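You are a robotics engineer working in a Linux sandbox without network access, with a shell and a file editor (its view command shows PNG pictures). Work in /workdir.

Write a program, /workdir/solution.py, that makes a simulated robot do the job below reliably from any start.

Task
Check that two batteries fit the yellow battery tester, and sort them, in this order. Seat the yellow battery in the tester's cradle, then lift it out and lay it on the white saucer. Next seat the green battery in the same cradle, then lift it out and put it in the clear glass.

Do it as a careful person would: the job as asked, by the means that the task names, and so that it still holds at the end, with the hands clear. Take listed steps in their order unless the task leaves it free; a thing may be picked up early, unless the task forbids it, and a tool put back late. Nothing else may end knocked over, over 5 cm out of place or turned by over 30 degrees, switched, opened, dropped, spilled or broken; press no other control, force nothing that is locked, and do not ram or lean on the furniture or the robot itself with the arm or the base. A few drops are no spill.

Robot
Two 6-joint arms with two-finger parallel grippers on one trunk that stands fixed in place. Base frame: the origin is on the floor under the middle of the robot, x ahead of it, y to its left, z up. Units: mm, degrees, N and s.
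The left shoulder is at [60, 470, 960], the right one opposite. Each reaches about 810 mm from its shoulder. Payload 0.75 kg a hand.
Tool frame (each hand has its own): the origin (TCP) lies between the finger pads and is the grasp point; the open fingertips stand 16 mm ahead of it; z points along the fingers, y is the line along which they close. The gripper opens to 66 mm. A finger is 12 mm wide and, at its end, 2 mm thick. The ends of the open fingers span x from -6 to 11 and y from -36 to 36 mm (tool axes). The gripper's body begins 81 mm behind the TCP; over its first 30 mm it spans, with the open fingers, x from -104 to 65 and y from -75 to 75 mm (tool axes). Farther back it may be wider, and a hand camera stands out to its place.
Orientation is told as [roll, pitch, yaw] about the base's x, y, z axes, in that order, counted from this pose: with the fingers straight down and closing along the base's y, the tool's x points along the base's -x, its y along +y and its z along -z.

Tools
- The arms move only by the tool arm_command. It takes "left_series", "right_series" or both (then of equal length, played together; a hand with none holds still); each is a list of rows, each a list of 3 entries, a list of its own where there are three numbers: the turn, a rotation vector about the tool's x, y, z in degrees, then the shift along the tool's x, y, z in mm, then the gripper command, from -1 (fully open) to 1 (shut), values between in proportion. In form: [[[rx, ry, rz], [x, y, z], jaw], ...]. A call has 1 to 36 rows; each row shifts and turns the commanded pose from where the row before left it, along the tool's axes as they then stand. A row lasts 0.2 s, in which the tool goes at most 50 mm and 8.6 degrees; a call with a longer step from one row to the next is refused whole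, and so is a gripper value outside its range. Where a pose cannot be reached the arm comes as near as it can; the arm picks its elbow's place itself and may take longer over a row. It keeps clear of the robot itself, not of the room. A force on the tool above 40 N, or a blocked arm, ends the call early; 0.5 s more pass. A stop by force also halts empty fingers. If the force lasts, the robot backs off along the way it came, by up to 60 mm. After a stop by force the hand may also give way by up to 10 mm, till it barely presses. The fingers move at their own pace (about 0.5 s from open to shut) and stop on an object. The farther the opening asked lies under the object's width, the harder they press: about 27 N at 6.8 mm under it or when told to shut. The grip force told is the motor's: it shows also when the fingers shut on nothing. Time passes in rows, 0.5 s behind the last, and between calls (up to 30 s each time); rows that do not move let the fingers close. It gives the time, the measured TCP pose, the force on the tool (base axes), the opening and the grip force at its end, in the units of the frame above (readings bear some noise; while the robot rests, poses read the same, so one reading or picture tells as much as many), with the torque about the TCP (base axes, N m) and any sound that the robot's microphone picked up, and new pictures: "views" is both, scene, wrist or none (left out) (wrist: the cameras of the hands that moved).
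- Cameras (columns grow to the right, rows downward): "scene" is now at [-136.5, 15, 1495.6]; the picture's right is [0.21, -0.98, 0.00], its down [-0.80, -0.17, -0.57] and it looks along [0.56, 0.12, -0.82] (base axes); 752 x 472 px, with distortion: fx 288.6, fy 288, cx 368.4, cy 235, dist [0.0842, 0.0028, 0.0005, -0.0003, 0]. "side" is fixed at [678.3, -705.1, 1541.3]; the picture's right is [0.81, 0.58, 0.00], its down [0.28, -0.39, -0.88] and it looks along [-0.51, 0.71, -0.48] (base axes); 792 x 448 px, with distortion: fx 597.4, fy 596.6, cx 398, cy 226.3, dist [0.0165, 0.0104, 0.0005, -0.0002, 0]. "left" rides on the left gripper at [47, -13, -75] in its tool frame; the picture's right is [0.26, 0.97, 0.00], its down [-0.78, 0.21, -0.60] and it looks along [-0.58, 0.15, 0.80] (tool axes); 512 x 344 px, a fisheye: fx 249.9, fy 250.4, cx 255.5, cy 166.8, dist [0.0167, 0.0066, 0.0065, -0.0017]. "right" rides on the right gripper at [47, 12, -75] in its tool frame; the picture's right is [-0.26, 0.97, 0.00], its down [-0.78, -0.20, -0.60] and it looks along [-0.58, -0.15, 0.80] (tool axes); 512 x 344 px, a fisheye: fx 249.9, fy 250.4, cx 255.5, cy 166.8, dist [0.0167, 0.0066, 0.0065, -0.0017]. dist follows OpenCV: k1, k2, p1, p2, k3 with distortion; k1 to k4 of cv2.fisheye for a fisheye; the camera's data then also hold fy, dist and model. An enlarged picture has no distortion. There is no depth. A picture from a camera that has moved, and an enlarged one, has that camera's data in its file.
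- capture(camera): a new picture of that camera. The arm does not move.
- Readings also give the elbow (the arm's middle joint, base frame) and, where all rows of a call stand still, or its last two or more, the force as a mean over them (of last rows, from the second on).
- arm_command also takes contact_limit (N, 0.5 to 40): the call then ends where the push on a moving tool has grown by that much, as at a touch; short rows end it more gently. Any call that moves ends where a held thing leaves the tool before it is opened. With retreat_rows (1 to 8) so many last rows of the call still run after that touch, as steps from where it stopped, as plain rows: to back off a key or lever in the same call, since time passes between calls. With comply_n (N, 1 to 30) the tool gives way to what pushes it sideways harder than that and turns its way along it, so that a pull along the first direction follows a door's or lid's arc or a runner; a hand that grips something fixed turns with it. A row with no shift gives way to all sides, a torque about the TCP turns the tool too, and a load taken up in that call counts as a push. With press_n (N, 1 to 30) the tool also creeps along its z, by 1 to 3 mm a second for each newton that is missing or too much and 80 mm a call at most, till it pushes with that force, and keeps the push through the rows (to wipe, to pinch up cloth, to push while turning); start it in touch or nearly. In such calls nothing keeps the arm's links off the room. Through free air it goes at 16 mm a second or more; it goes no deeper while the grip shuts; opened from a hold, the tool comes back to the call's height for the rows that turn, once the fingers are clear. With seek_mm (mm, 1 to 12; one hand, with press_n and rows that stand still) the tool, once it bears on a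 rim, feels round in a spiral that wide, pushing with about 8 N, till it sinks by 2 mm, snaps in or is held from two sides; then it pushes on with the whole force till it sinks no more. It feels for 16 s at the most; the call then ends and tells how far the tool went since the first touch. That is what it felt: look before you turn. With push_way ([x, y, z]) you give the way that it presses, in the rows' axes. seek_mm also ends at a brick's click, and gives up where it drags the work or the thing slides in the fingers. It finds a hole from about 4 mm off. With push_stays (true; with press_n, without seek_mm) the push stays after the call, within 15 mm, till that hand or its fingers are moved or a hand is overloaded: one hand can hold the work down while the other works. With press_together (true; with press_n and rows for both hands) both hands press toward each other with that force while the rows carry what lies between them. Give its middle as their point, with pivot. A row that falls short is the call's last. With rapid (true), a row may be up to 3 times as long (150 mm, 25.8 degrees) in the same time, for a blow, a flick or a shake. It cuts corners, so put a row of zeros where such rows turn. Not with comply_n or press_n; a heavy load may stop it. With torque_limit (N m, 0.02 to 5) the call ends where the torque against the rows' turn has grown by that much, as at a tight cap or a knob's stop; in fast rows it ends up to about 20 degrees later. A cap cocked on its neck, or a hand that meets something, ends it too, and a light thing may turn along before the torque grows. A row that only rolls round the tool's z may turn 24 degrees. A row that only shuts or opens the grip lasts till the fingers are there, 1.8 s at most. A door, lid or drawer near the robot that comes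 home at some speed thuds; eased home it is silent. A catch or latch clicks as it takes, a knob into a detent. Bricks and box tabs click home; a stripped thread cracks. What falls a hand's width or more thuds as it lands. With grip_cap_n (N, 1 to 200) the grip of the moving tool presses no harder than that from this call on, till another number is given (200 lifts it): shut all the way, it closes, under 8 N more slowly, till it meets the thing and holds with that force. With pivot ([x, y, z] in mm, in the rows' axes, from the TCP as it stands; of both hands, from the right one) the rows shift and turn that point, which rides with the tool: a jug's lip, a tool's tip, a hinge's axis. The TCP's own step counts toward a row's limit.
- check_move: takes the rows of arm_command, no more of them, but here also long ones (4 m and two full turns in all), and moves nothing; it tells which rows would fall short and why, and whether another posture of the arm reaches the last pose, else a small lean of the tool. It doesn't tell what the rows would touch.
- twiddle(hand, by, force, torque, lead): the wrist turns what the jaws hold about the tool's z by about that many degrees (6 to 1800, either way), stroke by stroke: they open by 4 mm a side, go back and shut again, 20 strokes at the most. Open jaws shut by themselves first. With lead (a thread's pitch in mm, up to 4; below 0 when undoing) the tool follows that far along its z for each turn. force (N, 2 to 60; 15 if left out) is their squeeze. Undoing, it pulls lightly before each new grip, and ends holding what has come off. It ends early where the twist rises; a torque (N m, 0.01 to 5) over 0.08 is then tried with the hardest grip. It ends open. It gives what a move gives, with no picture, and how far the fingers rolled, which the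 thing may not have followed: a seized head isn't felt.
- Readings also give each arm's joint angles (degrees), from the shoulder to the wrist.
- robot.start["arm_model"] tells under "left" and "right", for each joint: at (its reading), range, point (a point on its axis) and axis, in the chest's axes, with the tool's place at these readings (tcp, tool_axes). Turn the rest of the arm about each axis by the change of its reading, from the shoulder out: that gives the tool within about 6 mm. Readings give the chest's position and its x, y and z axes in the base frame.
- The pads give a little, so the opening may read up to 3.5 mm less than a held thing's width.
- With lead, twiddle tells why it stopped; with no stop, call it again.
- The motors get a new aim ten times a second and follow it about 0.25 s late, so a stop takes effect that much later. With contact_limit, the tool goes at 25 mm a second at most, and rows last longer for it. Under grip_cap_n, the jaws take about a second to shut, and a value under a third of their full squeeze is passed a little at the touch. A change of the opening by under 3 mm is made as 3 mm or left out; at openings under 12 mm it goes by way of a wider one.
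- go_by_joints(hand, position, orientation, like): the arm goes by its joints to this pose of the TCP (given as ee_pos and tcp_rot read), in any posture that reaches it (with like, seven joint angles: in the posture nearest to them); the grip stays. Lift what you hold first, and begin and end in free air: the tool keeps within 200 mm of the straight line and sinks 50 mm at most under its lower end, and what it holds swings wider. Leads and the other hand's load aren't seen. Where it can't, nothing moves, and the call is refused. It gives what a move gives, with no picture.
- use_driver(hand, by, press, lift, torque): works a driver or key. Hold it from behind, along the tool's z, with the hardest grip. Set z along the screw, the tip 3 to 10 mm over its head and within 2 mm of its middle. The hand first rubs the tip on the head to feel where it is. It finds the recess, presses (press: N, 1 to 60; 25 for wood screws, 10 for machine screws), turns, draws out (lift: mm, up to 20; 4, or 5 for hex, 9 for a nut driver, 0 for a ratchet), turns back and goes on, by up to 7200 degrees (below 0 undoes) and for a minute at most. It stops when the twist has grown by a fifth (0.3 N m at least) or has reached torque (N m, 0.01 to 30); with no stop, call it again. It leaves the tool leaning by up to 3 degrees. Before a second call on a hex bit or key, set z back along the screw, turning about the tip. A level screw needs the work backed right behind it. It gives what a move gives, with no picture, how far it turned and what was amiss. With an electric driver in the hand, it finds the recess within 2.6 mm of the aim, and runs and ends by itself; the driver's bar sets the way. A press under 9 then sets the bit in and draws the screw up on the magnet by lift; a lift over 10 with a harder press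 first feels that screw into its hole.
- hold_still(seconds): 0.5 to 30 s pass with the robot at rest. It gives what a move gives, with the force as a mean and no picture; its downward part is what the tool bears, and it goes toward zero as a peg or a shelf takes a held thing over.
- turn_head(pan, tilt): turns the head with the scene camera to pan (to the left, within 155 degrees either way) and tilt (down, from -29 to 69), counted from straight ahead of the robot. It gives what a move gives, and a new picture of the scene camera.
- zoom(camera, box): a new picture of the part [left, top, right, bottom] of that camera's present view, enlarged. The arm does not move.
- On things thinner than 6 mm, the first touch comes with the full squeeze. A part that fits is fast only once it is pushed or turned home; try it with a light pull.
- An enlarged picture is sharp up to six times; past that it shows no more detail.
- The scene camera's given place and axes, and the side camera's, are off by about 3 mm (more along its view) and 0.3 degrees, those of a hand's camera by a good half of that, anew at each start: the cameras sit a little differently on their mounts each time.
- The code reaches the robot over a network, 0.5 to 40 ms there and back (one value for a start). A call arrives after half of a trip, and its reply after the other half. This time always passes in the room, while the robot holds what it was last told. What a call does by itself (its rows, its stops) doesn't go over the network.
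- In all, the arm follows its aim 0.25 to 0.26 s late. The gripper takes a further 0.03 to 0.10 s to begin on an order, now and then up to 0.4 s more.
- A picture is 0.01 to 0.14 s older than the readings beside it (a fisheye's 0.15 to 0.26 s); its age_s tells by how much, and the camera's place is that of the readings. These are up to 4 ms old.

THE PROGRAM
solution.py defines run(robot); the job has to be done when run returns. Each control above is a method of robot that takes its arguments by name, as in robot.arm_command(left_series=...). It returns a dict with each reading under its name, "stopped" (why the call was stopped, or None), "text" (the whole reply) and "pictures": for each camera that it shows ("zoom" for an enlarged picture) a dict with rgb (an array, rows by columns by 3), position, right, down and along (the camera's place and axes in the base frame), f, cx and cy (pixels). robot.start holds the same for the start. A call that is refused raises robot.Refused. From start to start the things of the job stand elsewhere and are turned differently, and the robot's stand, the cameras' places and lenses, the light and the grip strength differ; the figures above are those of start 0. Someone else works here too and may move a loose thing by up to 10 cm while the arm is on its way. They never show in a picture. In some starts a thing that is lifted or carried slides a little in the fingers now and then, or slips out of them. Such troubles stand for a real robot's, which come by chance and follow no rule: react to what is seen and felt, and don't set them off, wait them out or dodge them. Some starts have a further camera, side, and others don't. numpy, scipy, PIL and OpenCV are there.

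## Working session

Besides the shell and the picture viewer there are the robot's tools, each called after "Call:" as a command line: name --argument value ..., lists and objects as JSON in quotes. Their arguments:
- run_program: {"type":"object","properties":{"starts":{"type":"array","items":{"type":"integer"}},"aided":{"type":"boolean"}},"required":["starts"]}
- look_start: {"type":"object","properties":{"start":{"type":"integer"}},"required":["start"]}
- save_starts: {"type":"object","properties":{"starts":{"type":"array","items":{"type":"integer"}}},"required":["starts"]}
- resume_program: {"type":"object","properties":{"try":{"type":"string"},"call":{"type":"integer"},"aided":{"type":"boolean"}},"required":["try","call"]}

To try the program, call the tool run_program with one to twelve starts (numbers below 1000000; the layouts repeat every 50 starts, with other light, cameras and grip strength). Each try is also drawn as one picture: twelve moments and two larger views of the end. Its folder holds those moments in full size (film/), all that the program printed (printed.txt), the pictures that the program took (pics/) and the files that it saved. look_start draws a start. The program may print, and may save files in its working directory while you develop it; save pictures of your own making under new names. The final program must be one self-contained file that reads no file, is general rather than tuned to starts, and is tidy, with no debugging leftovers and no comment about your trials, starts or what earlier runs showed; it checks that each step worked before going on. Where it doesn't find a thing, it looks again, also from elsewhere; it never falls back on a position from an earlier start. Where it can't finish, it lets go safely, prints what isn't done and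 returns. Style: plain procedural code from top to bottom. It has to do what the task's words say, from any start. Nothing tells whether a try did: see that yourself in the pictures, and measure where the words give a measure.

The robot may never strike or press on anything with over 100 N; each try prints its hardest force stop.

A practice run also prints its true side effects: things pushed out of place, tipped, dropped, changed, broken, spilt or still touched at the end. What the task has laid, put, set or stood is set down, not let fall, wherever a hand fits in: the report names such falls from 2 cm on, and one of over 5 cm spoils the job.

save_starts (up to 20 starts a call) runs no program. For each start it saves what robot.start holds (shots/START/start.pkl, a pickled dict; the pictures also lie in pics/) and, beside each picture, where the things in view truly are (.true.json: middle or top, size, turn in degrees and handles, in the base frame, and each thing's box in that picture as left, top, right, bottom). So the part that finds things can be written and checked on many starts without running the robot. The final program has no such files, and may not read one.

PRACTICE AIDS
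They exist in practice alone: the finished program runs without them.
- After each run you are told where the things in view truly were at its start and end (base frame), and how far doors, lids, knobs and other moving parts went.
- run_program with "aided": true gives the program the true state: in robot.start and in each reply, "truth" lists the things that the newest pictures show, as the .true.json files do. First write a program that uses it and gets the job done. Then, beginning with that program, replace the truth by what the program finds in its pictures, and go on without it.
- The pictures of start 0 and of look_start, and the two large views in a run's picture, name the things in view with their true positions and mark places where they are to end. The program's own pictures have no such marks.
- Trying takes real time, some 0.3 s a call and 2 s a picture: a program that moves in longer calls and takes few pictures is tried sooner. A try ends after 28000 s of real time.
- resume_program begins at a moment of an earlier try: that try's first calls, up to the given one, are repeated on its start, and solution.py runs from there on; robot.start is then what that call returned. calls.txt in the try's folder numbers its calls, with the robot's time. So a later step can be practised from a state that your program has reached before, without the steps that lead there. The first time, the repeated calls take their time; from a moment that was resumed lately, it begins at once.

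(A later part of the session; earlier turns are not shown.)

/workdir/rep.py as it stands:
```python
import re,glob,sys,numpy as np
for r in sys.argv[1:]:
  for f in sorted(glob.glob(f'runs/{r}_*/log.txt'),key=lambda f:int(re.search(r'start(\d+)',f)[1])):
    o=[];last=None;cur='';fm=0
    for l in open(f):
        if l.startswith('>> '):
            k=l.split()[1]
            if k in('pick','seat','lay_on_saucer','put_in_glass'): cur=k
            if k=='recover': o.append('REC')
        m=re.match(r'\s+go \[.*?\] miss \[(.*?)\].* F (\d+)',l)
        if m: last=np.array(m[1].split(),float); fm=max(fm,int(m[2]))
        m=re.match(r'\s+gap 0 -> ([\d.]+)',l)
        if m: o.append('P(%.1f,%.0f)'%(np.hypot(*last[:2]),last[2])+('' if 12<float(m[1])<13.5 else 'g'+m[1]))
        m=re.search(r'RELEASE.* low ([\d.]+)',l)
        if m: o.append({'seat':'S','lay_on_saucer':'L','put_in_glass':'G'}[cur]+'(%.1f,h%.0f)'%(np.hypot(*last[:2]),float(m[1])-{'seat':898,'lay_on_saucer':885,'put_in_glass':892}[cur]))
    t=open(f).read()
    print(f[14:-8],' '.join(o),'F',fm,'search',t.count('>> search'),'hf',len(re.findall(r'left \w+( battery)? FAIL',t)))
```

```bash
cd /workdir && python rep.py 027; for s in 189 93 83; do echo == $s; grep -v '^    J' runs/027_start$s/log.txt | grep -v "fingers ok" | cut -c1-150 | grep -B12 -A8 "^Trying" | grep -v "^>> \(travel\|search\)"; done
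```

```text
39 P(0.9,2) S(1.5,h8) P(1.6,-10) L(1.6,h4) P(0.6,-1) S(1.6,h7) P(1.2,-8) G(0.9,h36) F 32 search 14 hf 3
50 P(0.4,-2) S(0.6,h3) P(1.3,-3) L(1.4,h5) P(0.9,-1) S(1.4,h5) P(1.7,-4) G(1.3,h15) F 27 search 8 hf 1
59 P(1.4,2) S(1.1,h7) P(0.4,-3) L(2.1,h1) P(1.2,-1) S(1.6,h5) P(1.3,-4) G(1.1,h16) F 25 search 7 hf 0
77 P(1.0,0) S(1.1,h6) P(2.7,-3) L(1.2,h2) P(0.9,-0) S(1.9,h5) P(2.6,-3) G(0.5,h18) F 30 search 12 hf 1
83 P(0.5,-0) S(1.9,h5) P(0.8,-4) L(1.0,h1) P(2.3,-2) REC P(0.4,0) S(1.4,h4) P(0.2,-4) G(1.1,h21) F 30 search 12 hf 1
93 P(1.6,-1) S(1.0,h6) P(1.8,-3) L(1.6,h3) REC P(0.4,-1) S(0.4,h4) P(1.6,-3) G(1.8,h16) F 38 search 13 hf 7
189 REC P(3.3,-2) S(1.9,h5) P(2.3,-8) L(1.5,h4) P(1.9,-1) S(1.2,h6) P(2.5,-8) G(0.8,h37) F 31 search 17 hf 6
289 P(1.8,1) S(1.5,h8) P(2.1,-8) L(0.1,h6) P(0.8,-0) S(1.4,h10) P(1.2,-8) G(1.6,h37) F 33 search 16 hf 4
== 189
>> pick ['left', 'yellow battery', 0] call 26
  choose left [  9. -24. -97.] [  57.8   42.2   57.4    3.    65.7 -101.9] reach 557
  gap 27.0 -> 26.9 F 0.1
  M16 left yellow battery FAIL share 0.00 chi 0 d [ 0.  0.  0.  0.  0. -0.] at [371.5 -37.7 886.9] err [ 0.3 -0.2  0.9 -0.8 -0.6 -2.2]
  M17 scene tester FAIL share 0.04 chi 0 d [-0.3  0.4 -0.   0.  -0.  -0.1] at [566.3  70.3 898. ] err 
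  M18 scene yellow battery FAIL share 0.00 chi 0 d [-0.  0.  0. -0.  0. -0.] at [371.5 -37.7 886.9] err 
  M19 left yellow battery FAIL share 0.00 chi 0 d [ 0.  0.  0. -0.  0. -0.] at [371.5 -37.7 886.9] err [ 0.3 -0.2  0.9 -0.8 -0.6 -2.2]
  M20 scene yellow battery ok share 0.67 chi 1 d [ 2.  -2.1 -2.2 -0.   0.1 -4.5] at [297.7 -23.3 886.9] err 
Trying again: the yellow battery was not where it had been seen
>> recover ['left', 1] call 35
>> sort_battery ['left', 'yellow battery', 'saucer'] call 35
  M21 scene tester FAIL share 0.04 chi 0 d [-0.4  0.4 -0.   0.  -0.   0.1] at [566.2  70.3 898. ] err 
  M22 left tester FAIL share 0.04 chi 0 d [-0.4  0.4 -0.   0.  -0.   0.1] at [566.2  70.3 898. ] err [ 0.3 -0.3  0.9 -0.8 -0.6 -2.2]
  M23 scene tester ok share 0.91 chi 1 d [-0.9 -0.9  1.1 -0.1  0.2 -0.1] at [566.2  70.4 898. ] err 
== 93
  M47 scene green battery ok share 1.00 chi 1 d [-0.4  3.5  3.9  0.   0.4 -0. ] at [394.5 257.3 886.9] err 
  M48 scene glass ok share 0.71 chi 1 d [ 1.  -0.7 -0.1 -0.3 -0.7  0. ] at [573.2 306.7 880. ] err 
>> pick ['left', 'green battery', 0] call 83
  choose left [   0.    0. -100.] [ 32.8  14.5 102.8  -0.   62.7 -38.9] reach 422
  gap 27.0 -> 27.4 F 0.0
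  M50 left green battery FAIL share 0.00 chi 0 d [-0. -0.  0. -0.  0.  0.] at [394.5 257.3 886.9] err [ 0.8 -0.2  0.1 -1.9 -0.3 -2.5]
  M51 scene tester ok share 0.90 chi 0 d [ 0.  -0.   0.   0.1  0.  -0. ] at [503.4 100.8 898.1] err 
  M52 scene green battery FAIL share 0.12 chi 17 d [ -4.8 -18.7   1.1  -0.    0.1   4.5] at [394.5 257.3 886.9] err 
  M53 left green battery FAIL share 0.02 chi 19 d [  8.  -28.5   1.2  -0.2   0.2  11.5] at [394.5 257.3 886.9] err [ 0.8 -0.2  0.1 -1.9 -0.3 -2.5]
  M54 scene green battery ok share 0.59 chi 2 d [ 1.3 -1.5 -0.1 -0.  -0.1 -6.5] at [447.6 241.4 886.9] err 
Trying again: the green battery was not where it had been seen
>> recover ['left', 1] call 91
>> sort_battery ['left', 'green battery', 'glass'] call 91
  M55 scene glass FAIL share 0.41 chi 0 d [-0.5  0.8 -0.5 -0.1  0.1 -0. ] at [573.2 306.7 880. ] err 
  M56 scene glass FAIL share 0.40 chi 0 d [ 0.2  0.8  0.  -0.   0.  -0. ] at [572.  306.6 880. ] err 
>> pick ['left', 'green battery', 0] call 94
  choose left [   0.    0. -100.] [30.6 23.8 88.2  0.  68.  -5.8] reach 474
== 83
  go [235.3  71.7 898. ] miss [-0.8  0.6 -0.3] tilt [-0.3 -0.9  0. ] F 6 c83
  M46 left green battery ok share 0.93 chi 3 d [-0.9 -0.2 -1.1 -0.   0.2 -0.1] at [235.2  71.7 886.9] err [-1.1 -1.1  0.5  2.9  1.4  0.7]
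  go [235.2  71.6 886. ] miss [-1.7  1.5 -2. ] tilt [-0.  -0.2 -0.2] F 5 c85
  gap 0 -> 12.8 F 21.0
  go [236.9  70.  917.5] miss [-0.1 -0.  -0.6] tilt [-1.2 -2.5 -0.1] F 7 c87
  M47 scene tester FAIL share 0.06 chi 0 d [-1.2  0.1 -0.  -0.   0.  -0.6] at [345.7 101.5 898.1] err 
  M48 scene glass ok share 0.66 chi 0 d [-1.2 -0.8  0.6 -0.  -0.1 -0. ] at [303.6 218.2 880. ] err 
>> seat ['left', 'green battery'] call 90
  choose left [   0.   -0. -100.] [ 52.6  25.3  81.1   0.1  73.4 -37.4] reach 497
  !! call 91 124.2 stopped in row 8 (left hand): the held thing left the tool; the commanded pose is now the measured one [] [295.7, 84.4, 934.8] 0.0 
Trying again: the green battery slipped out of the fingers
>> recover ['left', 1] call 91
>> sort_battery ['left', 'green battery', 'glass'] call 91
  M49 scene tester FAIL share 0.22 chi 0 d [-0.3  0.3 -1.  -0.   0.   0.1] at [345.7 101.5 898.1] err 
  M50 left tester ok share 0.97 chi 3 d [-0.8  1.1  3.8 -0.3 -0.4  0.1] at [343.9 103.3 898.2] err [-1.1 -0.8  0.7  3.1  1.4  0.7]
  M51 scene tester FAIL share 0.22 chi 0 d [ 1.5 -1.5 -1.   0.  -0.  -0. ] at [343.9 103.3 898.2] err 
  M52 scene green battery ok share 1.00 chi 1 d [-1.   3.3  4.6 -0.   0.4  1.3] at [271.8  86.2 886.9] err 
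```

```bash
cd /workdir && awk 'length>128{print FILENAME":"FNR": "length}' core.py; python - <<'E'
import ast,re
s=open('core.py').read(); t=ast.parse(s)
names=[]
for n in t.body:
    if isinstance(n,ast.FunctionDef): names.append(n.name)
    elif isinstance(n,ast.Assign): names+=[x.id for tg in n.targets for x in ast.walk(tg) if isinstance(x,ast.Name)]
    elif isinstance(n,(ast.Import,ast.ImportFrom)): names+=[(a.asname or a.name) for a in n.names]
print('unused',[n for n in names if len(re.findall(r'\b'+n+r'\b',s))<2])
for f in t.body:
    if isinstance(f,ast.FunctionDef):
        st={x.id for x in ast.walk(f) if isinstance(x,ast.Name) and isinstance(x.ctx,ast.Store)}|{a.arg for a in f.args.args}
        ld={x.id for x in ast.walk(f) if isinstance(x,ast.Name) and isinstance(x.ctx,ast.Load)}
        if st-ld-{'_'}: print(f.name,st-ld-{'_'})
        import builtins
        lam={a.arg for x in ast.walk(f) if isinstance(x,ast.Lambda) for a in x.args.args}
        u=ld-st-set(names)-set(dir(builtins))-lam
        if u: print('undefined',f.name,u)
E
```

```text
core.py:1213: 131
unused ['run']
undefined look {'names'}
undefined keep_track {'names'}
undefined nearer_hand {'names'}
undefined persist {'trouble', 'details'}
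```

Call:
run_program --starts '[5001,5102,5203,5305,5406,5507,5608,5710,5811,5912,6013,6139]'

```text
start 5001: the program ran to its end; ended at 89 s after 94 calls; force stops 0; side effects: cell on the floor; rechargeable battery was let fall 4 cm into its place; picture: runs/028_start5001/film.png
truly, at the start (base frame, mm): rechargeable battery middle [262.0, 15.0, 887.0], turned -124.0 degrees; battery tester cradle top [352.0, 200.0, 898.0], turned 0.0 degrees; saucer middle [423.0, 34.0, 889.0], turned 87.0 degrees; rechargeable battery middle [369.0, 308.0, 887.0], turned 111.0 degrees; water glass middle [257.0, 322.0, 926.0], turned 12.0 degrees; encoder enter key middle [404.0, 493.0, 917.0], slid to -0.0 (shut 0.0, open 2.0); returned key card middle [278.0, 510.0, 880.0], turned -98.0 degrees; encoder zero key middle [404.0, 518.0, 917.0], slid to -0.0 (shut 0.0, open 2.0); encoder nine key middle [427.0, 493.0, 917.0], slid to -0.0 (shut 0.0, open 2.0); battery test button middle [392.0, 200.0, 900.0], slid to -0.0 (shut 0.0, open 2.0); battery tester middle [390.0, 200.0, 893.0], turned -90.0 degrees; encoder eight key middle [427.0, 518.0, 917.0], slid to -0.0 (shut 0.0, open 2.0); encoder clear key middle [404.0, 543.0, 917.0], slid to -0.0 (shut 0.0, open 2.0); encoder six key middle [450.0, 493.0, 917.0], slid to -0.0 (shut 0.0, open 2.0); encoder seven key middle [427.0, 543.0, 917.0], slid to -0.0 (shut 0.0, open 2.0); encoder five key middle [450.0, 518.0, 917.0], slid to -0.0 (shut 0.0, open 2.0)
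truly, at the end (base frame, mm): rechargeable battery middle [243.0, 165.0, 7.0], turned 34.0 degrees; battery tester cradle top [352.0, 200.0, 898.0], turned 0.0 degrees; saucer middle [423.0, 34.0, 889.0], turned 87.0 degrees; rechargeable battery middle [369.0, 308.0, 887.0], turned 111.0 degrees; water glass middle [257.0, 322.0, 926.0], turned 12.0 degrees; encoder enter key middle [404.0, 493.0, 917.0], slid to -0.0 (shut 0.0, open 2.0); encoder nine key middle [427.0, 493.0, 917.0], slid to -0.0 (shut 0.0, open 2.0); encoder zero key middle [404.0, 518.0, 917.0], slid to -0.0 (shut 0.0, open 2.0); encoder eight key middle [427.0, 518.0, 917.0], slid to -0.0 (shut 0.0, open 2.0); encoder six key middle [450.0, 493.0, 917.0], slid to -0.0 (shut 0.0, open 2.0); encoder clear key middle [404.0, 543.0, 917.0], slid to -0.0 (shut 0.0, open 2.0); encoder five key middle [450.0, 518.0, 917.0], slid to -0.0 (shut 0.0, open 2.0); encoder seven key middle [427.0, 543.0, 917.0], slid to -0.0 (shut 0.0, open 2.0); encoder three key middle [473.0, 493.0, 917.0], slid to -0.0 (shut 0.0, open 2.0); returned key card middle [278.0, 510.0, 880.0], turned -98.0 degrees; encoder four key middle [450.0, 543.0, 917.0], slid to -0.0 (shut 0.0, open 2.0)
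truly, parts that move: encoder enter key slides from 0 (shut) to 2 (open) mm: -0 at the start, -0 to -0 on the way, -0 at the end; encoder zero key slides from 0 (shut) to 2 (open) mm: -0 at the start, -0 to -0 on the way, -0 at the end; encoder nine key slides from 0 (shut) to 2 (open) mm: -0 at the start, -0 to -0 on the way, -0 at the end; battery test button slides from 0 (shut) to 2 (open) mm: -0 at the start, -0 to -0 on the way, -0 at the end; encoder eight key slides from 0 (shut) to 2 (open) mm: -0 at the start, -0 to -0 on the way, -0 at the end; encoder clear key slides from 0 (shut) to 2 (open) mm: -0 at the start, -0 to -0 on the way, -0 at the end; encoder six key slides from 0 (shut) to 2 (open) mm: -0 at the start, -0 to -0 on the way, -0 at the end; encoder seven key slides from 0 (shut) to 2 (open) mm: -0 at the start, -0 to -0 on the way, -0 at the end
Trying again: the yellow battery slipped out of the fingers
Giving up: the yellow battery is not to be seen
Not done: taking the yellow battery to the saucer.
Not done: seating the green battery in the tester.
Not done: taking the green battery to the glass.

start 5102: the program ran to its end; ended at 169 s after 131 calls; force stops 0; side effects: none; picture: runs/028_start5102/film.png
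truly, at the start (base frame, mm): rechargeable battery middle [243.0, 9.0, 887.0], turned -54.0 degrees; battery tester cradle top [352.0, 150.0, 898.0], turned 0.0 degrees; saucer middle [319.0, -141.0, 889.0], turned 174.0 degrees; rechargeable battery middle [241.0, 183.0, 887.0], turned -92.0 degrees; water glass middle [406.0, 290.0, 926.0], turned -38.0 degrees; battery test button middle [392.0, 150.0, 900.0], slid to -0.0 (shut 0.0, open 2.0); battery tester middle [390.0, 150.0, 893.0], turned -90.0 degrees; encoder enter key middle [404.0, 443.0, 917.0], slid to -0.0 (shut 0.0, open 2.0); encoder nine key middle [427.0, 443.0, 917.0], slid to -0.0 (shut 0.0, open 2.0); encoder six key middle [450.0, 443.0, 917.0], slid to -0.0 (shut 0.0, open 2.0); encoder zero key middle [404.0, 468.0, 917.0], slid to -0.0 (shut 0.0, open 2.0); returned key card middle [278.0, 460.0, 880.0], turned -98.0 degrees; encoder eight key middle [427.0, 468.0, 917.0], slid to -0.0 (shut 0.0, open 2.0); encoder three key middle [473.0, 443.0, 917.0], slid to -0.0 (shut 0.0, open 2.0); encoder five key middle [450.0, 468.0, 917.0], slid to -0.0 (shut 0.0, open 2.0); encoder clear key middle [404.0, 493.0, 917.0], slid to -0.0 (shut 0.0, open 2.0)
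truly, at the end (base frame, mm): rechargeable battery middle [317.0, -140.0, 892.0], turned -158.0 degrees; battery tester cradle top [355.0, 151.0, 898.0], turned -1.0 degrees; saucer middle [319.0, -141.0, 889.0], turned 174.0 degrees; rechargeable battery middle [406.0, 289.0, 900.0], turned -61.0 degrees; water glass middle [406.0, 290.0, 926.0], turned -38.0 degrees; encoder enter key middle [404.0, 443.0, 917.0], slid to -0.0 (shut 0.0, open 2.0); encoder zero key middle [404.0, 468.0, 917.0], slid to -0.0 (shut 0.0, open 2.0); encoder clear key middle [404.0, 493.0, 917.0], slid to -0.0 (shut 0.0, open 2.0); encoder nine key middle [427.0, 443.0, 917.0], slid to -0.0 (shut 0.0, open 2.0); encoder eight key middle [427.0, 468.0, 917.0], slid to -0.0 (shut 0.0, open 2.0); encoder seven key middle [427.0, 493.0, 917.0], slid to -0.0 (shut 0.0, open 2.0); encoder six key middle [450.0, 443.0, 917.0], slid to -0.0 (shut 0.0, open 2.0); encoder five key middle [450.0, 468.0, 917.0], slid to -0.0 (shut 0.0, open 2.0); encoder four key middle [450.0, 493.0, 917.0], slid to -0.0 (shut 0.0, open 2.0); returned key card middle [278.0, 460.0, 880.0], turned -98.0 degrees; encoder three key middle [473.0, 443.0, 917.0], slid to -0.0 (shut 0.0, open 2.0)
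truly, parts that move: battery test button slides from 0 (shut) to 2 (open) mm: -0 at the start, -0 to -0 on the way, -0 at the end; encoder enter key slides from 0 (shut) to 2 (open) mm: -0 at the start, -0 to -0 on the way, -0 at the end; encoder nine key slides from 0 (shut) to 2 (open) mm: -0 at the start, -0 to -0 on the way, -0 at the end; encoder six key slides from 0 (shut) to 2 (open) mm: -0 at the start, -0 to -0 on the way, -0 at the end; encoder zero key slides from 0 (shut) to 2 (open) mm: -0 at the start, -0 to -0 on the way, -0 at the end; encoder eight key slides from 0 (shut) to 2 (open) mm: -0 at the start, -0 to -0 on the way, -0 at the end; encoder three key slides from 0 (shut) to 2 (open) mm: -0 at the start, -0 to -0 on the way, -0 at the end; encoder five key slides from 0 (shut) to 2 (open) mm: -0 at the start, -0 to -0 on the way, -0 at the end
Done

start 5203: the program ran to its end; ended at 162 s after 128 calls; force stops 0; side effects: none; picture: runs/028_start5203/film.png
truly, at the start (base frame, mm): rechargeable battery middle [259.0, 34.0, 887.0], turned -150.0 degrees; battery tester cradle top [352.0, 150.0, 898.0], turned 0.0 degrees; saucer middle [410.0, -90.0, 889.0], turned 178.0 degrees; rechargeable battery middle [252.0, 135.0, 887.0], turned -179.0 degrees; water glass middle [332.0, 335.0, 926.0], turned 92.0 degrees; encoder enter key middle [404.0, 443.0, 917.0], slid to -0.0 (shut 0.0, open 2.0); encoder nine key middle [427.0, 443.0, 917.0], slid to -0.0 (shut 0.0, open 2.0); encoder zero key middle [404.0, 468.0, 917.0], slid to -0.0 (shut 0.0, open 2.0); returned key card middle [278.0, 460.0, 880.0], turned -98.0 degrees; encoder eight key middle [427.0, 468.0, 917.0], slid to -0.0 (shut 0.0, open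 2.0); encoder six key middle [450.0, 443.0, 917.0], slid to -0.0 (shut 0.0, open 2.0); battery test button middle [392.0, 150.0, 900.0], slid to -0.0 (shut 0.0, open 2.0); encoder clear key middle [404.0, 493.0, 917.0], slid to -0.0 (shut 0.0, open 2.0); battery tester middle [390.0, 150.0, 893.0], turned -90.0 degrees; encoder five key middle [450.0, 468.0, 917.0], slid to -0.0 (shut 0.0, open 2.0); encoder three key middle [473.0, 443.0, 917.0], slid to -0.0 (shut 0.0, open 2.0)
truly, at the end (base frame, mm): rechargeable battery middle [418.0, -107.0, 892.0], turned -149.0 degrees; battery tester cradle top [352.0, 150.0, 898.0], turned 0.0 degrees; saucer middle [410.0, -90.0, 889.0], turned 178.0 degrees; rechargeable battery middle [331.0, 334.0, 902.0], turned -54.0 degrees; water glass middle [332.0, 336.0, 926.0], turned 91.0 degrees; encoder enter key middle [404.0, 443.0, 917.0], slid to -0.0 (shut 0.0, open 2.0); encoder zero key middle [404.0, 468.0, 917.0], slid to -0.0 (shut 0.0, open 2.0); encoder nine key middle [427.0, 443.0, 917.0], slid to -0.0 (shut 0.0, open 2.0); encoder clear key middle [404.0, 493.0, 917.0], slid to -0.0 (shut 0.0, open 2.0); encoder eight key middle [427.0, 468.0, 917.0], slid to -0.0 (shut 0.0, open 2.0); encoder six key middle [450.0, 443.0, 917.0], slid to -0.0 (shut 0.0, open 2.0); encoder seven key middle [427.0, 493.0, 917.0], slid to -0.0 (shut 0.0, open 2.0); encoder five key middle [450.0, 468.0, 917.0], slid to -0.0 (shut 0.0, open 2.0); encoder four key middle [450.0, 493.0, 917.0], slid to -0.0 (shut 0.0, open 2.0); encoder three key middle [473.0, 443.0, 917.0], slid to -0.0 (shut 0.0, open 2.0); encoder two key middle [473.0, 468.0, 917.0], slid to -0.0 (shut 0.0, open 2.0)
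truly, parts that move: encoder enter key slides from 0 (shut) to 2 (open) mm: -0 at the start, -0 to -0 on the way, -0 at the end; encoder nine key slides from 0 (shut) to 2 (open) mm: -0 at the start, -0 to -0 on the way, -0 at the end; encoder zero key slides from 0 (shut) to 2 (open) mm: -0 at the start, -0 to -0 on the way, -0 at the end; encoder eight key slides from 0 (shut) to 2 (open) mm: -0 at the start, -0 to -0 on the way, -0 at the end; encoder six key slides from 0 (shut) to 2 (open) mm: -0 at the start, -0 to -0 on the way, -0 at the end; battery test button slides from 0 (shut) to 2 (open) mm: -0 at the start, -0 to -0 on the way, -0 at the end; encoder clear key slides from 0 (shut) to 2 (open) mm: -0 at the start, -0 to -0 on the way, -0 at the end; encoder five key slides from 0 (shut) to 2 (open) mm: -0 at the start, -0 to -0 on the way, -0 at the end
Done

start 5305: the program ran to its end; ended at 165 s after 125 calls; force stops 0; side effects: none; picture: runs/028_start5305/film.png
truly, at the start (base frame, mm): rechargeable battery middle [420.0, 82.0, 887.0], turned 22.0 degrees; battery tester cradle top [352.0, 200.0, 898.0], turned 0.0 degrees; saucer middle [404.0, -67.0, 889.0], turned -54.0 degrees; rechargeable battery middle [254.0, 341.0, 887.0], turned -57.0 degrees; water glass middle [385.0, 349.0, 926.0], turned 117.0 degrees; battery test button middle [392.0, 200.0, 900.0], slid to -0.0 (shut 0.0, open 2.0); encoder enter key middle [404.0, 493.0, 917.0], slid to -0.0 (shut 0.0, open 2.0); returned key card middle [278.0, 510.0, 880.0], turned -98.0 degrees; battery tester middle [390.0, 200.0, 893.0], turned -90.0 degrees; encoder nine key middle [427.0, 493.0, 917.0], slid to -0.0 (shut 0.0, open 2.0); encoder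 zero key middle [404.0, 518.0, 917.0], slid to -0.0 (shut 0.0, open 2.0); encoder eight key middle [427.0, 518.0, 917.0], slid to -0.0 (shut 0.0, open 2.0); encoder six key middle [450.0, 493.0, 917.0], slid to -0.0 (shut 0.0, open 2.0); encoder clear key middle [404.0, 543.0, 917.0], slid to -0.0 (shut 0.0, open 2.0); encoder five key middle [450.0, 518.0, 917.0], slid to -0.0 (shut 0.0, open 2.0); encoder seven key middle [427.0, 543.0, 917.0], slid to -0.0 (shut 0.0, open 2.0)
truly, at the end (base frame, mm): rechargeable battery middle [396.0, -56.0, 892.0], turned 40.0 degrees; battery tester cradle top [355.0, 200.0, 898.0], turned 0.0 degrees; saucer middle [404.0, -67.0, 889.0], turned -54.0 degrees; rechargeable battery middle [384.0, 349.0, 908.0], turned -47.0 degrees; water glass middle [385.0, 349.0, 926.0], turned 117.0 degrees; encoder enter key middle [404.0, 493.0, 917.0], slid to -0.0 (shut 0.0, open 2.0); encoder nine key middle [427.0, 493.0, 917.0], slid to -0.0 (shut 0.0, open 2.0); encoder zero key middle [404.0, 518.0, 917.0], slid to -0.0 (shut 0.0, open 2.0); encoder eight key middle [427.0, 518.0, 917.0], slid to -0.0 (shut 0.0, open 2.0); encoder six key middle [450.0, 493.0, 917.0], slid to -0.0 (shut 0.0, open 2.0); encoder clear key middle [404.0, 543.0, 917.0], slid to -0.0 (shut 0.0, open 2.0); encoder five key middle [450.0, 518.0, 917.0], slid to -0.0 (shut 0.0, open 2.0); encoder seven key middle [427.0, 543.0, 917.0], slid to -0.0 (shut 0.0, open 2.0); encoder three key middle [473.0, 493.0, 917.0], slid to -0.0 (shut 0.0, open 2.0); encoder four key middle [450.0, 543.0, 917.0], slid to -0.0 (shut 0.0, open 2.0); encoder two key middle [473.0, 518.0, 917.0], slid to -0.0 (shut 0.0, open 2.0)
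truly, parts that move: battery test button slides from 0 (shut) to 2 (open) mm: -0 at the start, -0 to -0 on the way, -0 at the end; encoder enter key slides from 0 (shut) to 2 (open) mm: -0 at the start, -0 to -0 on the way, -0 at the end; encoder nine key slides from 0 (shut) to 2 (open) mm: -0 at the start, -0 to -0 on the way, -0 at the end; encoder zero key slides from 0 (shut) to 2 (open) mm: -0 at the start, -0 to -0 on the way, -0 at the end; encoder eight key slides from 0 (shut) to 2 (open) mm: -0 at the start, -0 to -0 on the way, -0 at the end; encoder six key slides from 0 (shut) to 2 (open) mm: -0 at the start, -0 to -0 on the way, -0 at the end; encoder clear key slides from 0 (shut) to 2 (open) mm: -0 at the start, -0 to -0 on the way, -0 at the end; encoder five key slides from 0 (shut) to 2 (open) mm: -0 at the start, -0 to -0 on the way, -0 at the end
Done

start 5406: the program ran to its end; ended at 201 s after 161 calls; force stops 0; side effects: none; picture: runs/028_start5406/film.png
truly, at the start (base frame, mm): rechargeable battery middle [349.0, 71.0, 887.0], turned 98.0 degrees; battery tester cradle top [402.0, 150.0, 898.0], turned 0.0 degrees; saucer middle [406.0, -123.0, 889.0], turned 130.0 degrees; rechargeable battery middle [321.0, 349.0, 887.0], turned 96.0 degrees; water glass middle [491.0, 314.0, 926.0], turned 64.0 degrees; battery test button middle [442.0, 150.0, 900.0], slid to -0.0 (shut 0.0, open 2.0); encoder enter key middle [454.0, 443.0, 917.0], slid to -0.0 (shut 0.0, open 2.0); battery tester middle [440.0, 150.0, 893.0], turned -90.0 degrees; returned key card middle [328.0, 460.0, 880.0], turned -98.0 degrees; encoder nine key middle [477.0, 443.0, 917.0], slid to -0.0 (shut 0.0, open 2.0); encoder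 zero key middle [454.0, 468.0, 917.0], slid to -0.0 (shut 0.0, open 2.0); encoder six key middle [500.0, 443.0, 917.0], slid to -0.0 (shut 0.0, open 2.0); encoder eight key middle [477.0, 468.0, 917.0], slid to -0.0 (shut 0.0, open 2.0); encoder clear key middle [454.0, 493.0, 917.0], slid to -0.0 (shut 0.0, open 2.0); encoder five key middle [500.0, 468.0, 917.0], slid to -0.0 (shut 0.0, open 2.0); encoder three key middle [523.0, 443.0, 917.0], slid to -0.0 (shut 0.0, open 2.0)
truly, at the end (base frame, mm): rechargeable battery middle [406.0, -126.0, 892.0], turned 30.0 degrees; battery tester cradle top [407.0, 151.0, 898.0], turned -2.0 degrees; saucer middle [406.0, -123.0, 889.0], turned 130.0 degrees; rechargeable battery middle [491.0, 314.0, 898.0], turned 70.0 degrees; water glass middle [491.0, 314.0, 926.0], turned 64.0 degrees; encoder enter key middle [454.0, 443.0, 917.0], slid to -0.0 (shut 0.0, open 2.0); encoder zero key middle [454.0, 468.0, 917.0], slid to -0.0 (shut 0.0, open 2.0); encoder clear key middle [454.0, 493.0, 917.0], slid to -0.0 (shut 0.0, open 2.0); returned key card middle [328.0, 460.0, 880.0], turned -98.0 degrees; encoder nine key middle [477.0, 443.0, 917.0], slid to -0.0 (shut 0.0, open 2.0); encoder eight key middle [477.0, 468.0, 917.0], slid to -0.0 (shut 0.0, open 2.0); encoder seven key middle [477.0, 493.0, 917.0], slid to -0.0 (shut 0.0, open 2.0); encoder six key middle [500.0, 443.0, 917.0], slid to -0.0 (shut 0.0, open 2.0); encoder five key middle [500.0, 468.0, 917.0], slid to -0.0 (shut 0.0, open 2.0); encoder four key middle [500.0, 493.0, 917.0], slid to -0.0 (shut 0.0, open 2.0); encoder three key middle [523.0, 443.0, 917.0], slid to -0.0 (shut 0.0, open 2.0)
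truly, parts that move: battery test button slides from 0 (shut) to 2 (open) mm: -0 at the start, -0 to -0 on the way, -0 at the end; encoder enter key slides from 0 (shut) to 2 (open) mm: -0 at the start, -0 to -0 on the way, -0 at the end; encoder nine key slides from 0 (shut) to 2 (open) mm: -0 at the start, -0 to -0 on the way, -0 at the end; encoder zero key slides from 0 (shut) to 2 (open) mm: -0 at the start, -0 to -0 on the way, -0 at the end; encoder six key slides from 0 (shut) to 2 (open) mm: -0 at the start, -0 to -0 on the way, -0 at the end; encoder eight key slides from 0 (shut) to 2 (open) mm: -0 at the start, -0 to -0 on the way, -0 at the end; encoder clear key slides from 0 (shut) to 2 (open) mm: -0 at the start, -0 to -0 on the way, -0 at the end; encoder five key slides from 0 (shut) to 2 (open) mm: -0 at the start, -0 to -0 on the way, -0 at the end
Trying again: the yellow battery was not where it had been seen
Done

start 5507: the program ran to its end; ended at 161 s after 127 calls; force stops 0; side effects: none; picture: runs/028_start5507/film.png
truly, at the start (base frame, mm): rechargeable battery middle [226.0, 105.0, 887.0], turned -68.0 degrees; battery tester cradle top [352.0, 150.0, 898.0], turned 0.0 degrees; saucer middle [371.0, -110.0, 889.0], turned 86.0 degrees; rechargeable battery middle [424.0, 251.0, 887.0], turned 118.0 degrees; water glass middle [278.0, 344.0, 926.0], turned -103.0 degrees; encoder enter key middle [404.0, 443.0, 917.0], slid to -0.0 (shut 0.0, open 2.0); battery test button middle [392.0, 150.0, 900.0], slid to -0.0 (shut 0.0, open 2.0); encoder nine key middle [427.0, 443.0, 917.0], slid to -0.0 (shut 0.0, open 2.0); encoder zero key middle [404.0, 468.0, 917.0], slid to -0.0 (shut 0.0, open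 2.0); battery tester middle [390.0, 150.0, 893.0], turned -90.0 degrees; encoder six key middle [450.0, 443.0, 917.0], slid to -0.0 (shut 0.0, open 2.0); encoder eight key middle [427.0, 468.0, 917.0], slid to -0.0 (shut 0.0, open 2.0); returned key card middle [278.0, 460.0, 880.0], turned -98.0 degrees; encoder clear key middle [404.0, 493.0, 917.0], slid to -0.0 (shut 0.0, open 2.0); encoder three key middle [473.0, 443.0, 917.0], slid to -0.0 (shut 0.0, open 2.0); encoder five key middle [450.0, 468.0, 917.0], slid to -0.0 (shut 0.0, open 2.0)
truly, at the end (base frame, mm): rechargeable battery middle [367.0, -101.0, 892.0], turned -150.0 degrees; battery tester cradle top [351.0, 149.0, 898.0], turned 0.0 degrees; saucer middle [371.0, -110.0, 889.0], turned 86.0 degrees; rechargeable battery middle [278.0, 343.0, 899.0], turned 34.0 degrees; water glass middle [278.0, 344.0, 926.0], turned -103.0 degrees; encoder enter key middle [404.0, 443.0, 917.0], slid to -0.0 (shut 0.0, open 2.0); encoder zero key middle [404.0, 468.0, 917.0], slid to -0.0 (shut 0.0, open 2.0); encoder nine key middle [427.0, 443.0, 917.0], slid to -0.0 (shut 0.0, open 2.0); encoder clear key middle [404.0, 493.0, 917.0], slid to -0.0 (shut 0.0, open 2.0); encoder eight key middle [427.0, 468.0, 917.0], slid to -0.0 (shut 0.0, open 2.0); encoder six key middle [450.0, 443.0, 917.0], slid to -0.0 (shut 0.0, open 2.0); encoder seven key middle [427.0, 493.0, 917.0], slid to -0.0 (shut 0.0, open 2.0); encoder five key middle [450.0, 468.0, 917.0], slid to -0.0 (shut 0.0, open 2.0); encoder four key middle [450.0, 493.0, 917.0], slid to -0.0 (shut 0.0, open 2.0); encoder three key middle [473.0, 443.0, 917.0], slid to -0.0 (shut 0.0, open 2.0); returned key card middle [278.0, 460.0, 880.0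], turned -98.0 degrees
truly, parts that move: encoder enter key slides from 0 (shut) to 2 (open) mm: -0 at the start, -0 to -0 on the way, -0 at the end; battery test button slides from 0 (shut) to 2 (open) mm: -0 at the start, -0 to -0 on the way, -0 at the end; encoder nine key slides from 0 (shut) to 2 (open) mm: -0 at the start, -0 to -0 on the way, -0 at the end; encoder zero key slides from 0 (shut) to 2 (open) mm: -0 at the start, -0 to -0 on the way, -0 at the end; encoder six key slides from 0 (shut) to 2 (open) mm: -0 at the start, -0 to -0 on the way, -0 at the end; encoder eight key slides from 0 (shut) to 2 (open) mm: -0 at the start, -0 to -0 on the way, -0 at the end; encoder clear key slides from 0 (shut) to 2 (open) mm: -0 at the start, -0 to -0 on the way, -0 at the end; encoder three key slides from 0 (shut) to 2 (open) mm: -0 at the start, -0 to -0 on the way, -0 at the end
Done

start 5608: the program ran to its end; ended at 154 s after 120 calls; force stops 0; side effects: none; picture: runs/028_start5608/film.png
truly, at the start (base frame, mm): rechargeable battery middle [294.0, 224.0, 887.0], turned 125.0 degrees; battery tester cradle top [352.0, 200.0, 898.0], turned 0.0 degrees; saucer middle [409.0, 15.0, 889.0], turned -173.0 degrees; rechargeable battery middle [233.0, 211.0, 887.0], turned -72.0 degrees; water glass middle [366.0, 314.0, 926.0], turned 19.0 degrees; encoder enter key middle [404.0, 493.0, 917.0], slid to -0.0 (shut 0.0, open 2.0); encoder nine key middle [427.0, 493.0, 917.0], slid to -0.0 (shut 0.0, open 2.0); encoder zero key middle [404.0, 518.0, 917.0], slid to -0.0 (shut 0.0, open 2.0); encoder eight key middle [427.0, 518.0, 917.0], slid to -0.0 (shut 0.0, open 2.0); encoder six key middle [450.0, 493.0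, 917.0], slid to -0.0 (shut 0.0, open 2.0); encoder clear key middle [404.0, 543.0, 917.0], slid to -0.0 (shut 0.0, open 2.0); returned key card middle [278.0, 510.0, 880.0], turned -98.0 degrees; encoder five key middle [450.0, 518.0, 917.0], slid to -0.0 (shut 0.0, open 2.0); encoder seven key middle [427.0, 543.0, 917.0], slid to -0.0 (shut 0.0, open 2.0); encoder three key middle [473.0, 493.0, 917.0], slid to -0.0 (shut 0.0, open 2.0); encoder two key middle [473.0, 518.0, 917.0], slid to -0.0 (shut 0.0, open 2.0)
truly, at the end (base frame, mm): rechargeable battery middle [408.0, 15.0, 892.0], turned 40.0 degrees; battery tester cradle top [356.0, 199.0, 898.0], turned 0.0 degrees; saucer middle [409.0, 15.0, 889.0], turned -173.0 degrees; rechargeable battery middle [366.0, 314.0, 899.0], turned -54.0 degrees; water glass middle [366.0, 314.0, 926.0], turned 20.0 degrees; encoder enter key middle [404.0, 493.0, 917.0], slid to -0.0 (shut 0.0, open 2.0); encoder nine key middle [427.0, 493.0, 917.0], slid to -0.0 (shut 0.0, open 2.0); encoder zero key middle [404.0, 518.0, 917.0], slid to -0.0 (shut 0.0, open 2.0); encoder eight key middle [427.0, 518.0, 917.0], slid to -0.0 (shut 0.0, open 2.0); encoder six key middle [450.0, 493.0, 917.0], slid to -0.0 (shut 0.0, open 2.0); encoder clear key middle [404.0, 543.0, 917.0], slid to -0.0 (shut 0.0, open 2.0); encoder five key middle [450.0, 518.0, 917.0], slid to -0.0 (shut 0.0, open 2.0); encoder seven key middle [427.0, 543.0, 917.0], slid to -0.0 (shut 0.0, open 2.0); encoder three key middle [473.0, 493.0, 917.0], slid to -0.0 (shut 0.0, open 2.0); returned key card middle [278.0, 510.0, 880.0], turned -98.0 degrees; encoder four key middle [450.0, 543.0, 917.0], slid to -0.0 (shut 0.0, open 2.0)
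truly, parts that move: encoder enter key slides from 0 (shut) to 2 (open) mm: -0 at the start, -0 to -0 on the way, -0 at the end; encoder nine key slides from 0 (shut) to 2 (open) mm: -0 at the start, -0 to -0 on the way, -0 at the end; encoder zero key slides from 0 (shut) to 2 (open) mm: -0 at the start, -0 to -0 on the way, -0 at the end; encoder eight key slides from 0 (shut) to 2 (open) mm: -0 at the start, -0 to -0 on the way, -0 at the end; encoder six key slides from 0 (shut) to 2 (open) mm: -0 at the start, -0 to -0 on the way, -0 at the end; encoder clear key slides from 0 (shut) to 2 (open) mm: -0 at the start, -0 to -0 on the way, -0 at the end; encoder five key slides from 0 (shut) to 2 (open) mm: -0 at the start, -0 to -0 on the way, -0 at the end; encoder seven key slides from 0 (shut) to 2 (open) mm: -0 at the start, -0 to -0 on the way, -0 at the end
Done

start 5710: the program ran to its end; ended at 161 s after 117 calls; force stops 0; side effects: none; picture: runs/028_start5710/film.png
truly, at the start (base frame, mm): rechargeable battery middle [244.0, 238.0, 887.0], turned -22.0 degrees; battery tester cradle top [352.0, 200.0, 898.0], turned 0.0 degrees; saucer middle [403.0, -84.0, 889.0], turned 98.0 degrees; rechargeable battery middle [375.0, 319.0, 887.0], turned 28.0 degrees; water glass middle [254.0, 352.0, 926.0], turned 149.0 degrees; battery test button middle [392.0, 200.0, 900.0], slid to -0.0 (shut 0.0, open 2.0); battery tester middle [390.0, 200.0, 893.0], turned -90.0 degrees; encoder enter key middle [404.0, 493.0, 917.0], slid to -0.0 (shut 0.0, open 2.0); encoder nine key middle [427.0, 493.0, 917.0], slid to -0.0 (shut 0.0, open 2.0); encoder zero key middle [404.0, 518.0, 917.0], slid to -0.0 (shut 0.0, open 2.0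); returned key card middle [278.0, 510.0, 880.0], turned -98.0 degrees; encoder six key middle [450.0, 493.0, 917.0], slid to -0.0 (shut 0.0, open 2.0); encoder eight key middle [427.0, 518.0, 917.0], slid to -0.0 (shut 0.0, open 2.0); encoder clear key middle [404.0, 543.0, 917.0], slid to -0.0 (shut 0.0, open 2.0); encoder three key middle [473.0, 493.0, 917.0], slid to -0.0 (shut 0.0, open 2.0); encoder five key middle [450.0, 518.0, 917.0], slid to -0.0 (shut 0.0, open 2.0)
truly, at the end (base frame, mm): rechargeable battery middle [398.0, -80.0, 892.0], turned -150.0 degrees; battery tester cradle top [354.0, 200.0, 898.0], turned 0.0 degrees; saucer middle [403.0, -84.0, 889.0], turned 98.0 degrees; rechargeable battery middle [254.0, 352.0, 896.0], turned 108.0 degrees; water glass middle [254.0, 352.0, 926.0], turned 149.0 degrees; encoder enter key middle [404.0, 493.0, 917.0], slid to -0.0 (shut 0.0, open 2.0); encoder nine key middle [427.0, 493.0, 917.0], slid to -0.0 (shut 0.0, open 2.0); encoder zero key middle [404.0, 518.0, 917.0], slid to -0.0 (shut 0.0, open 2.0); encoder eight key middle [427.0, 518.0, 917.0], slid to -0.0 (shut 0.0, open 2.0); encoder six key middle [450.0, 493.0, 917.0], slid to -0.0 (shut 0.0, open 2.0); encoder clear key middle [404.0, 543.0, 917.0], slid to -0.0 (shut 0.0, open 2.0); encoder five key middle [450.0, 518.0, 917.0], slid to -0.0 (shut 0.0, open 2.0); encoder seven key middle [427.0, 543.0, 917.0], slid to -0.0 (shut 0.0, open 2.0); encoder three key middle [473.0, 493.0, 917.0], slid to -0.0 (shut 0.0, open 2.0); encoder four key middle [450.0, 543.0, 917.0], slid to -0.0 (shut 0.0, open 2.0); encoder two key middle [473.0, 518.0, 917.0], slid to -0.0 (shut 0.0, open 2.0)
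truly, parts that move: battery test button slides from 0 (shut) to 2 (open) mm: -0 at the start, -0 to -0 on the way, -0 at the end; encoder enter key slides from 0 (shut) to 2 (open) mm: -0 at the start, -0 to -0 on the way, -0 at the end; encoder nine key slides from 0 (shut) to 2 (open) mm: -0 at the start, -0 to -0 on the way, -0 at the end; encoder zero key slides from 0 (shut) to 2 (open) mm: -0 at the start, -0 to -0 on the way, -0 at the end; encoder six key slides from 0 (shut) to 2 (open) mm: -0 at the start, -0 to -0 on the way, -0 at the end; encoder eight key slides from 0 (shut) to 2 (open) mm: -0 at the start, -0 to -0 on the way, -0 at the end; encoder clear key slides from 0 (shut) to 2 (open) mm: -0 at the start, -0 to -0 on the way, -0 at the end; encoder three key slides from 0 (shut) to 2 (open) mm: -0 at the start, -0 to -0 on the way, -0 at the end
Done

start 5811: the program ran to its end; ended at 161 s after 136 calls; force stops 0; side effects: none; picture: runs/028_start5811/film.png
truly, at the start (base frame, mm): rechargeable battery middle [350.0, 60.0, 887.0], turned -83.0 degrees; battery tester cradle top [402.0, 100.0, 898.0], turned 0.0 degrees; saucer middle [464.0, -95.0, 889.0], turned -149.0 degrees; rechargeable battery middle [298.0, 161.0, 887.0], turned 143.0 degrees; water glass middle [406.0, 229.0, 926.0], turned -1.0 degrees; battery test button middle [442.0, 100.0, 900.0], slid to -0.0 (shut 0.0, open 2.0); battery tester middle [440.0, 100.0, 893.0], turned -90.0 degrees; returned key card middle [328.0, 410.0, 880.0], turned -98.0 degrees; encoder enter key middle [454.0, 393.0, 917.0], slid to -0.0 (shut 0.0, open 2.0); encoder nine key middle [477.0, 393.0, 917.0], slid to -0.0 (shut 0.0, open 2.0); encoder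 zero key middle [454.0, 418.0, 917.0], slid to -0.0 (shut 0.0, open 2.0); encoder six key middle [500.0, 393.0, 917.0], slid to -0.0 (shut 0.0, open 2.0); encoder eight key middle [477.0, 418.0, 917.0], slid to -0.0 (shut 0.0, open 2.0); encoder clear key middle [454.0, 443.0, 917.0], slid to -0.0 (shut 0.0, open 2.0); encoder five key middle [500.0, 418.0, 917.0], slid to -0.0 (shut 0.0, open 2.0); encoder three key middle [523.0, 393.0, 917.0], slid to -0.0 (shut 0.0, open 2.0)
truly, at the end (base frame, mm): rechargeable battery middle [460.0, -90.0, 892.0], turned -140.0 degrees; battery tester cradle top [406.0, 99.0, 898.0], turned 0.0 degrees; saucer middle [464.0, -95.0, 889.0], turned -149.0 degrees; rechargeable battery middle [406.0, 229.0, 897.0], turned -62.0 degrees; water glass middle [407.0, 229.0, 926.0], turned -1.0 degrees; encoder zero key middle [454.0, 418.0, 917.0], slid to -0.0 (shut 0.0, open 2.0); encoder clear key middle [454.0, 443.0, 917.0], slid to -0.0 (shut 0.0, open 2.0); encoder enter key middle [454.0, 393.0, 917.0], slid to -0.0 (shut 0.0, open 2.0); returned key card middle [328.0, 410.0, 880.0], turned -98.0 degrees; encoder eight key middle [477.0, 418.0, 917.0], slid to -0.0 (shut 0.0, open 2.0); encoder seven key middle [477.0, 443.0, 917.0], slid to -0.0 (shut 0.0, open 2.0); encoder nine key middle [477.0, 393.0, 917.0], slid to -0.0 (shut 0.0, open 2.0); encoder five key middle [500.0, 418.0, 917.0], slid to -0.0 (shut 0.0, open 2.0); encoder four key middle [500.0, 443.0, 917.0], slid to -0.0 (shut 0.0, open 2.0); blank key card middle [338.0, 520.0, 880.0], turned -85.0 degrees; encoder six key middle [500.0, 393.0, 917.0], slid to -0.0 (shut 0.0, open 2.0)
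truly, parts that move: battery test button slides from 0 (shut) to 2 (open) mm: -0 at the start, -0 to -0 on the way, -0 at the end; encoder enter key slides from 0 (shut) to 2 (open) mm: -0 at the start, -0 to -0 on the way, -0 at the end; encoder nine key slides from 0 (shut) to 2 (open) mm: -0 at the start, -0 to -0 on the way, -0 at the end; encoder zero key slides from 0 (shut) to 2 (open) mm: -0 at the start, -0 to -0 on the way, -0 at the end; encoder six key slides from 0 (shut) to 2 (open) mm: -0 at the start, -0 to -0 on the way, -0 at the end; encoder eight key slides from 0 (shut) to 2 (open) mm: -0 at the start, -0 to -0 on the way, -0 at the end; encoder clear key slides from 0 (shut) to 2 (open) mm: -0 at the start, -0 to -0 on the way, -0 at the end; encoder five key slides from 0 (shut) to 2 (open) mm: -0 at the start, -0 to -0 on the way, -0 at the end
Trying again: the green battery was not where it had been seen
Done

start 5912: the program ran to its end; ended at 156 s after 124 calls; force stops 0; side effects: none; picture: runs/028_start5912/film.png
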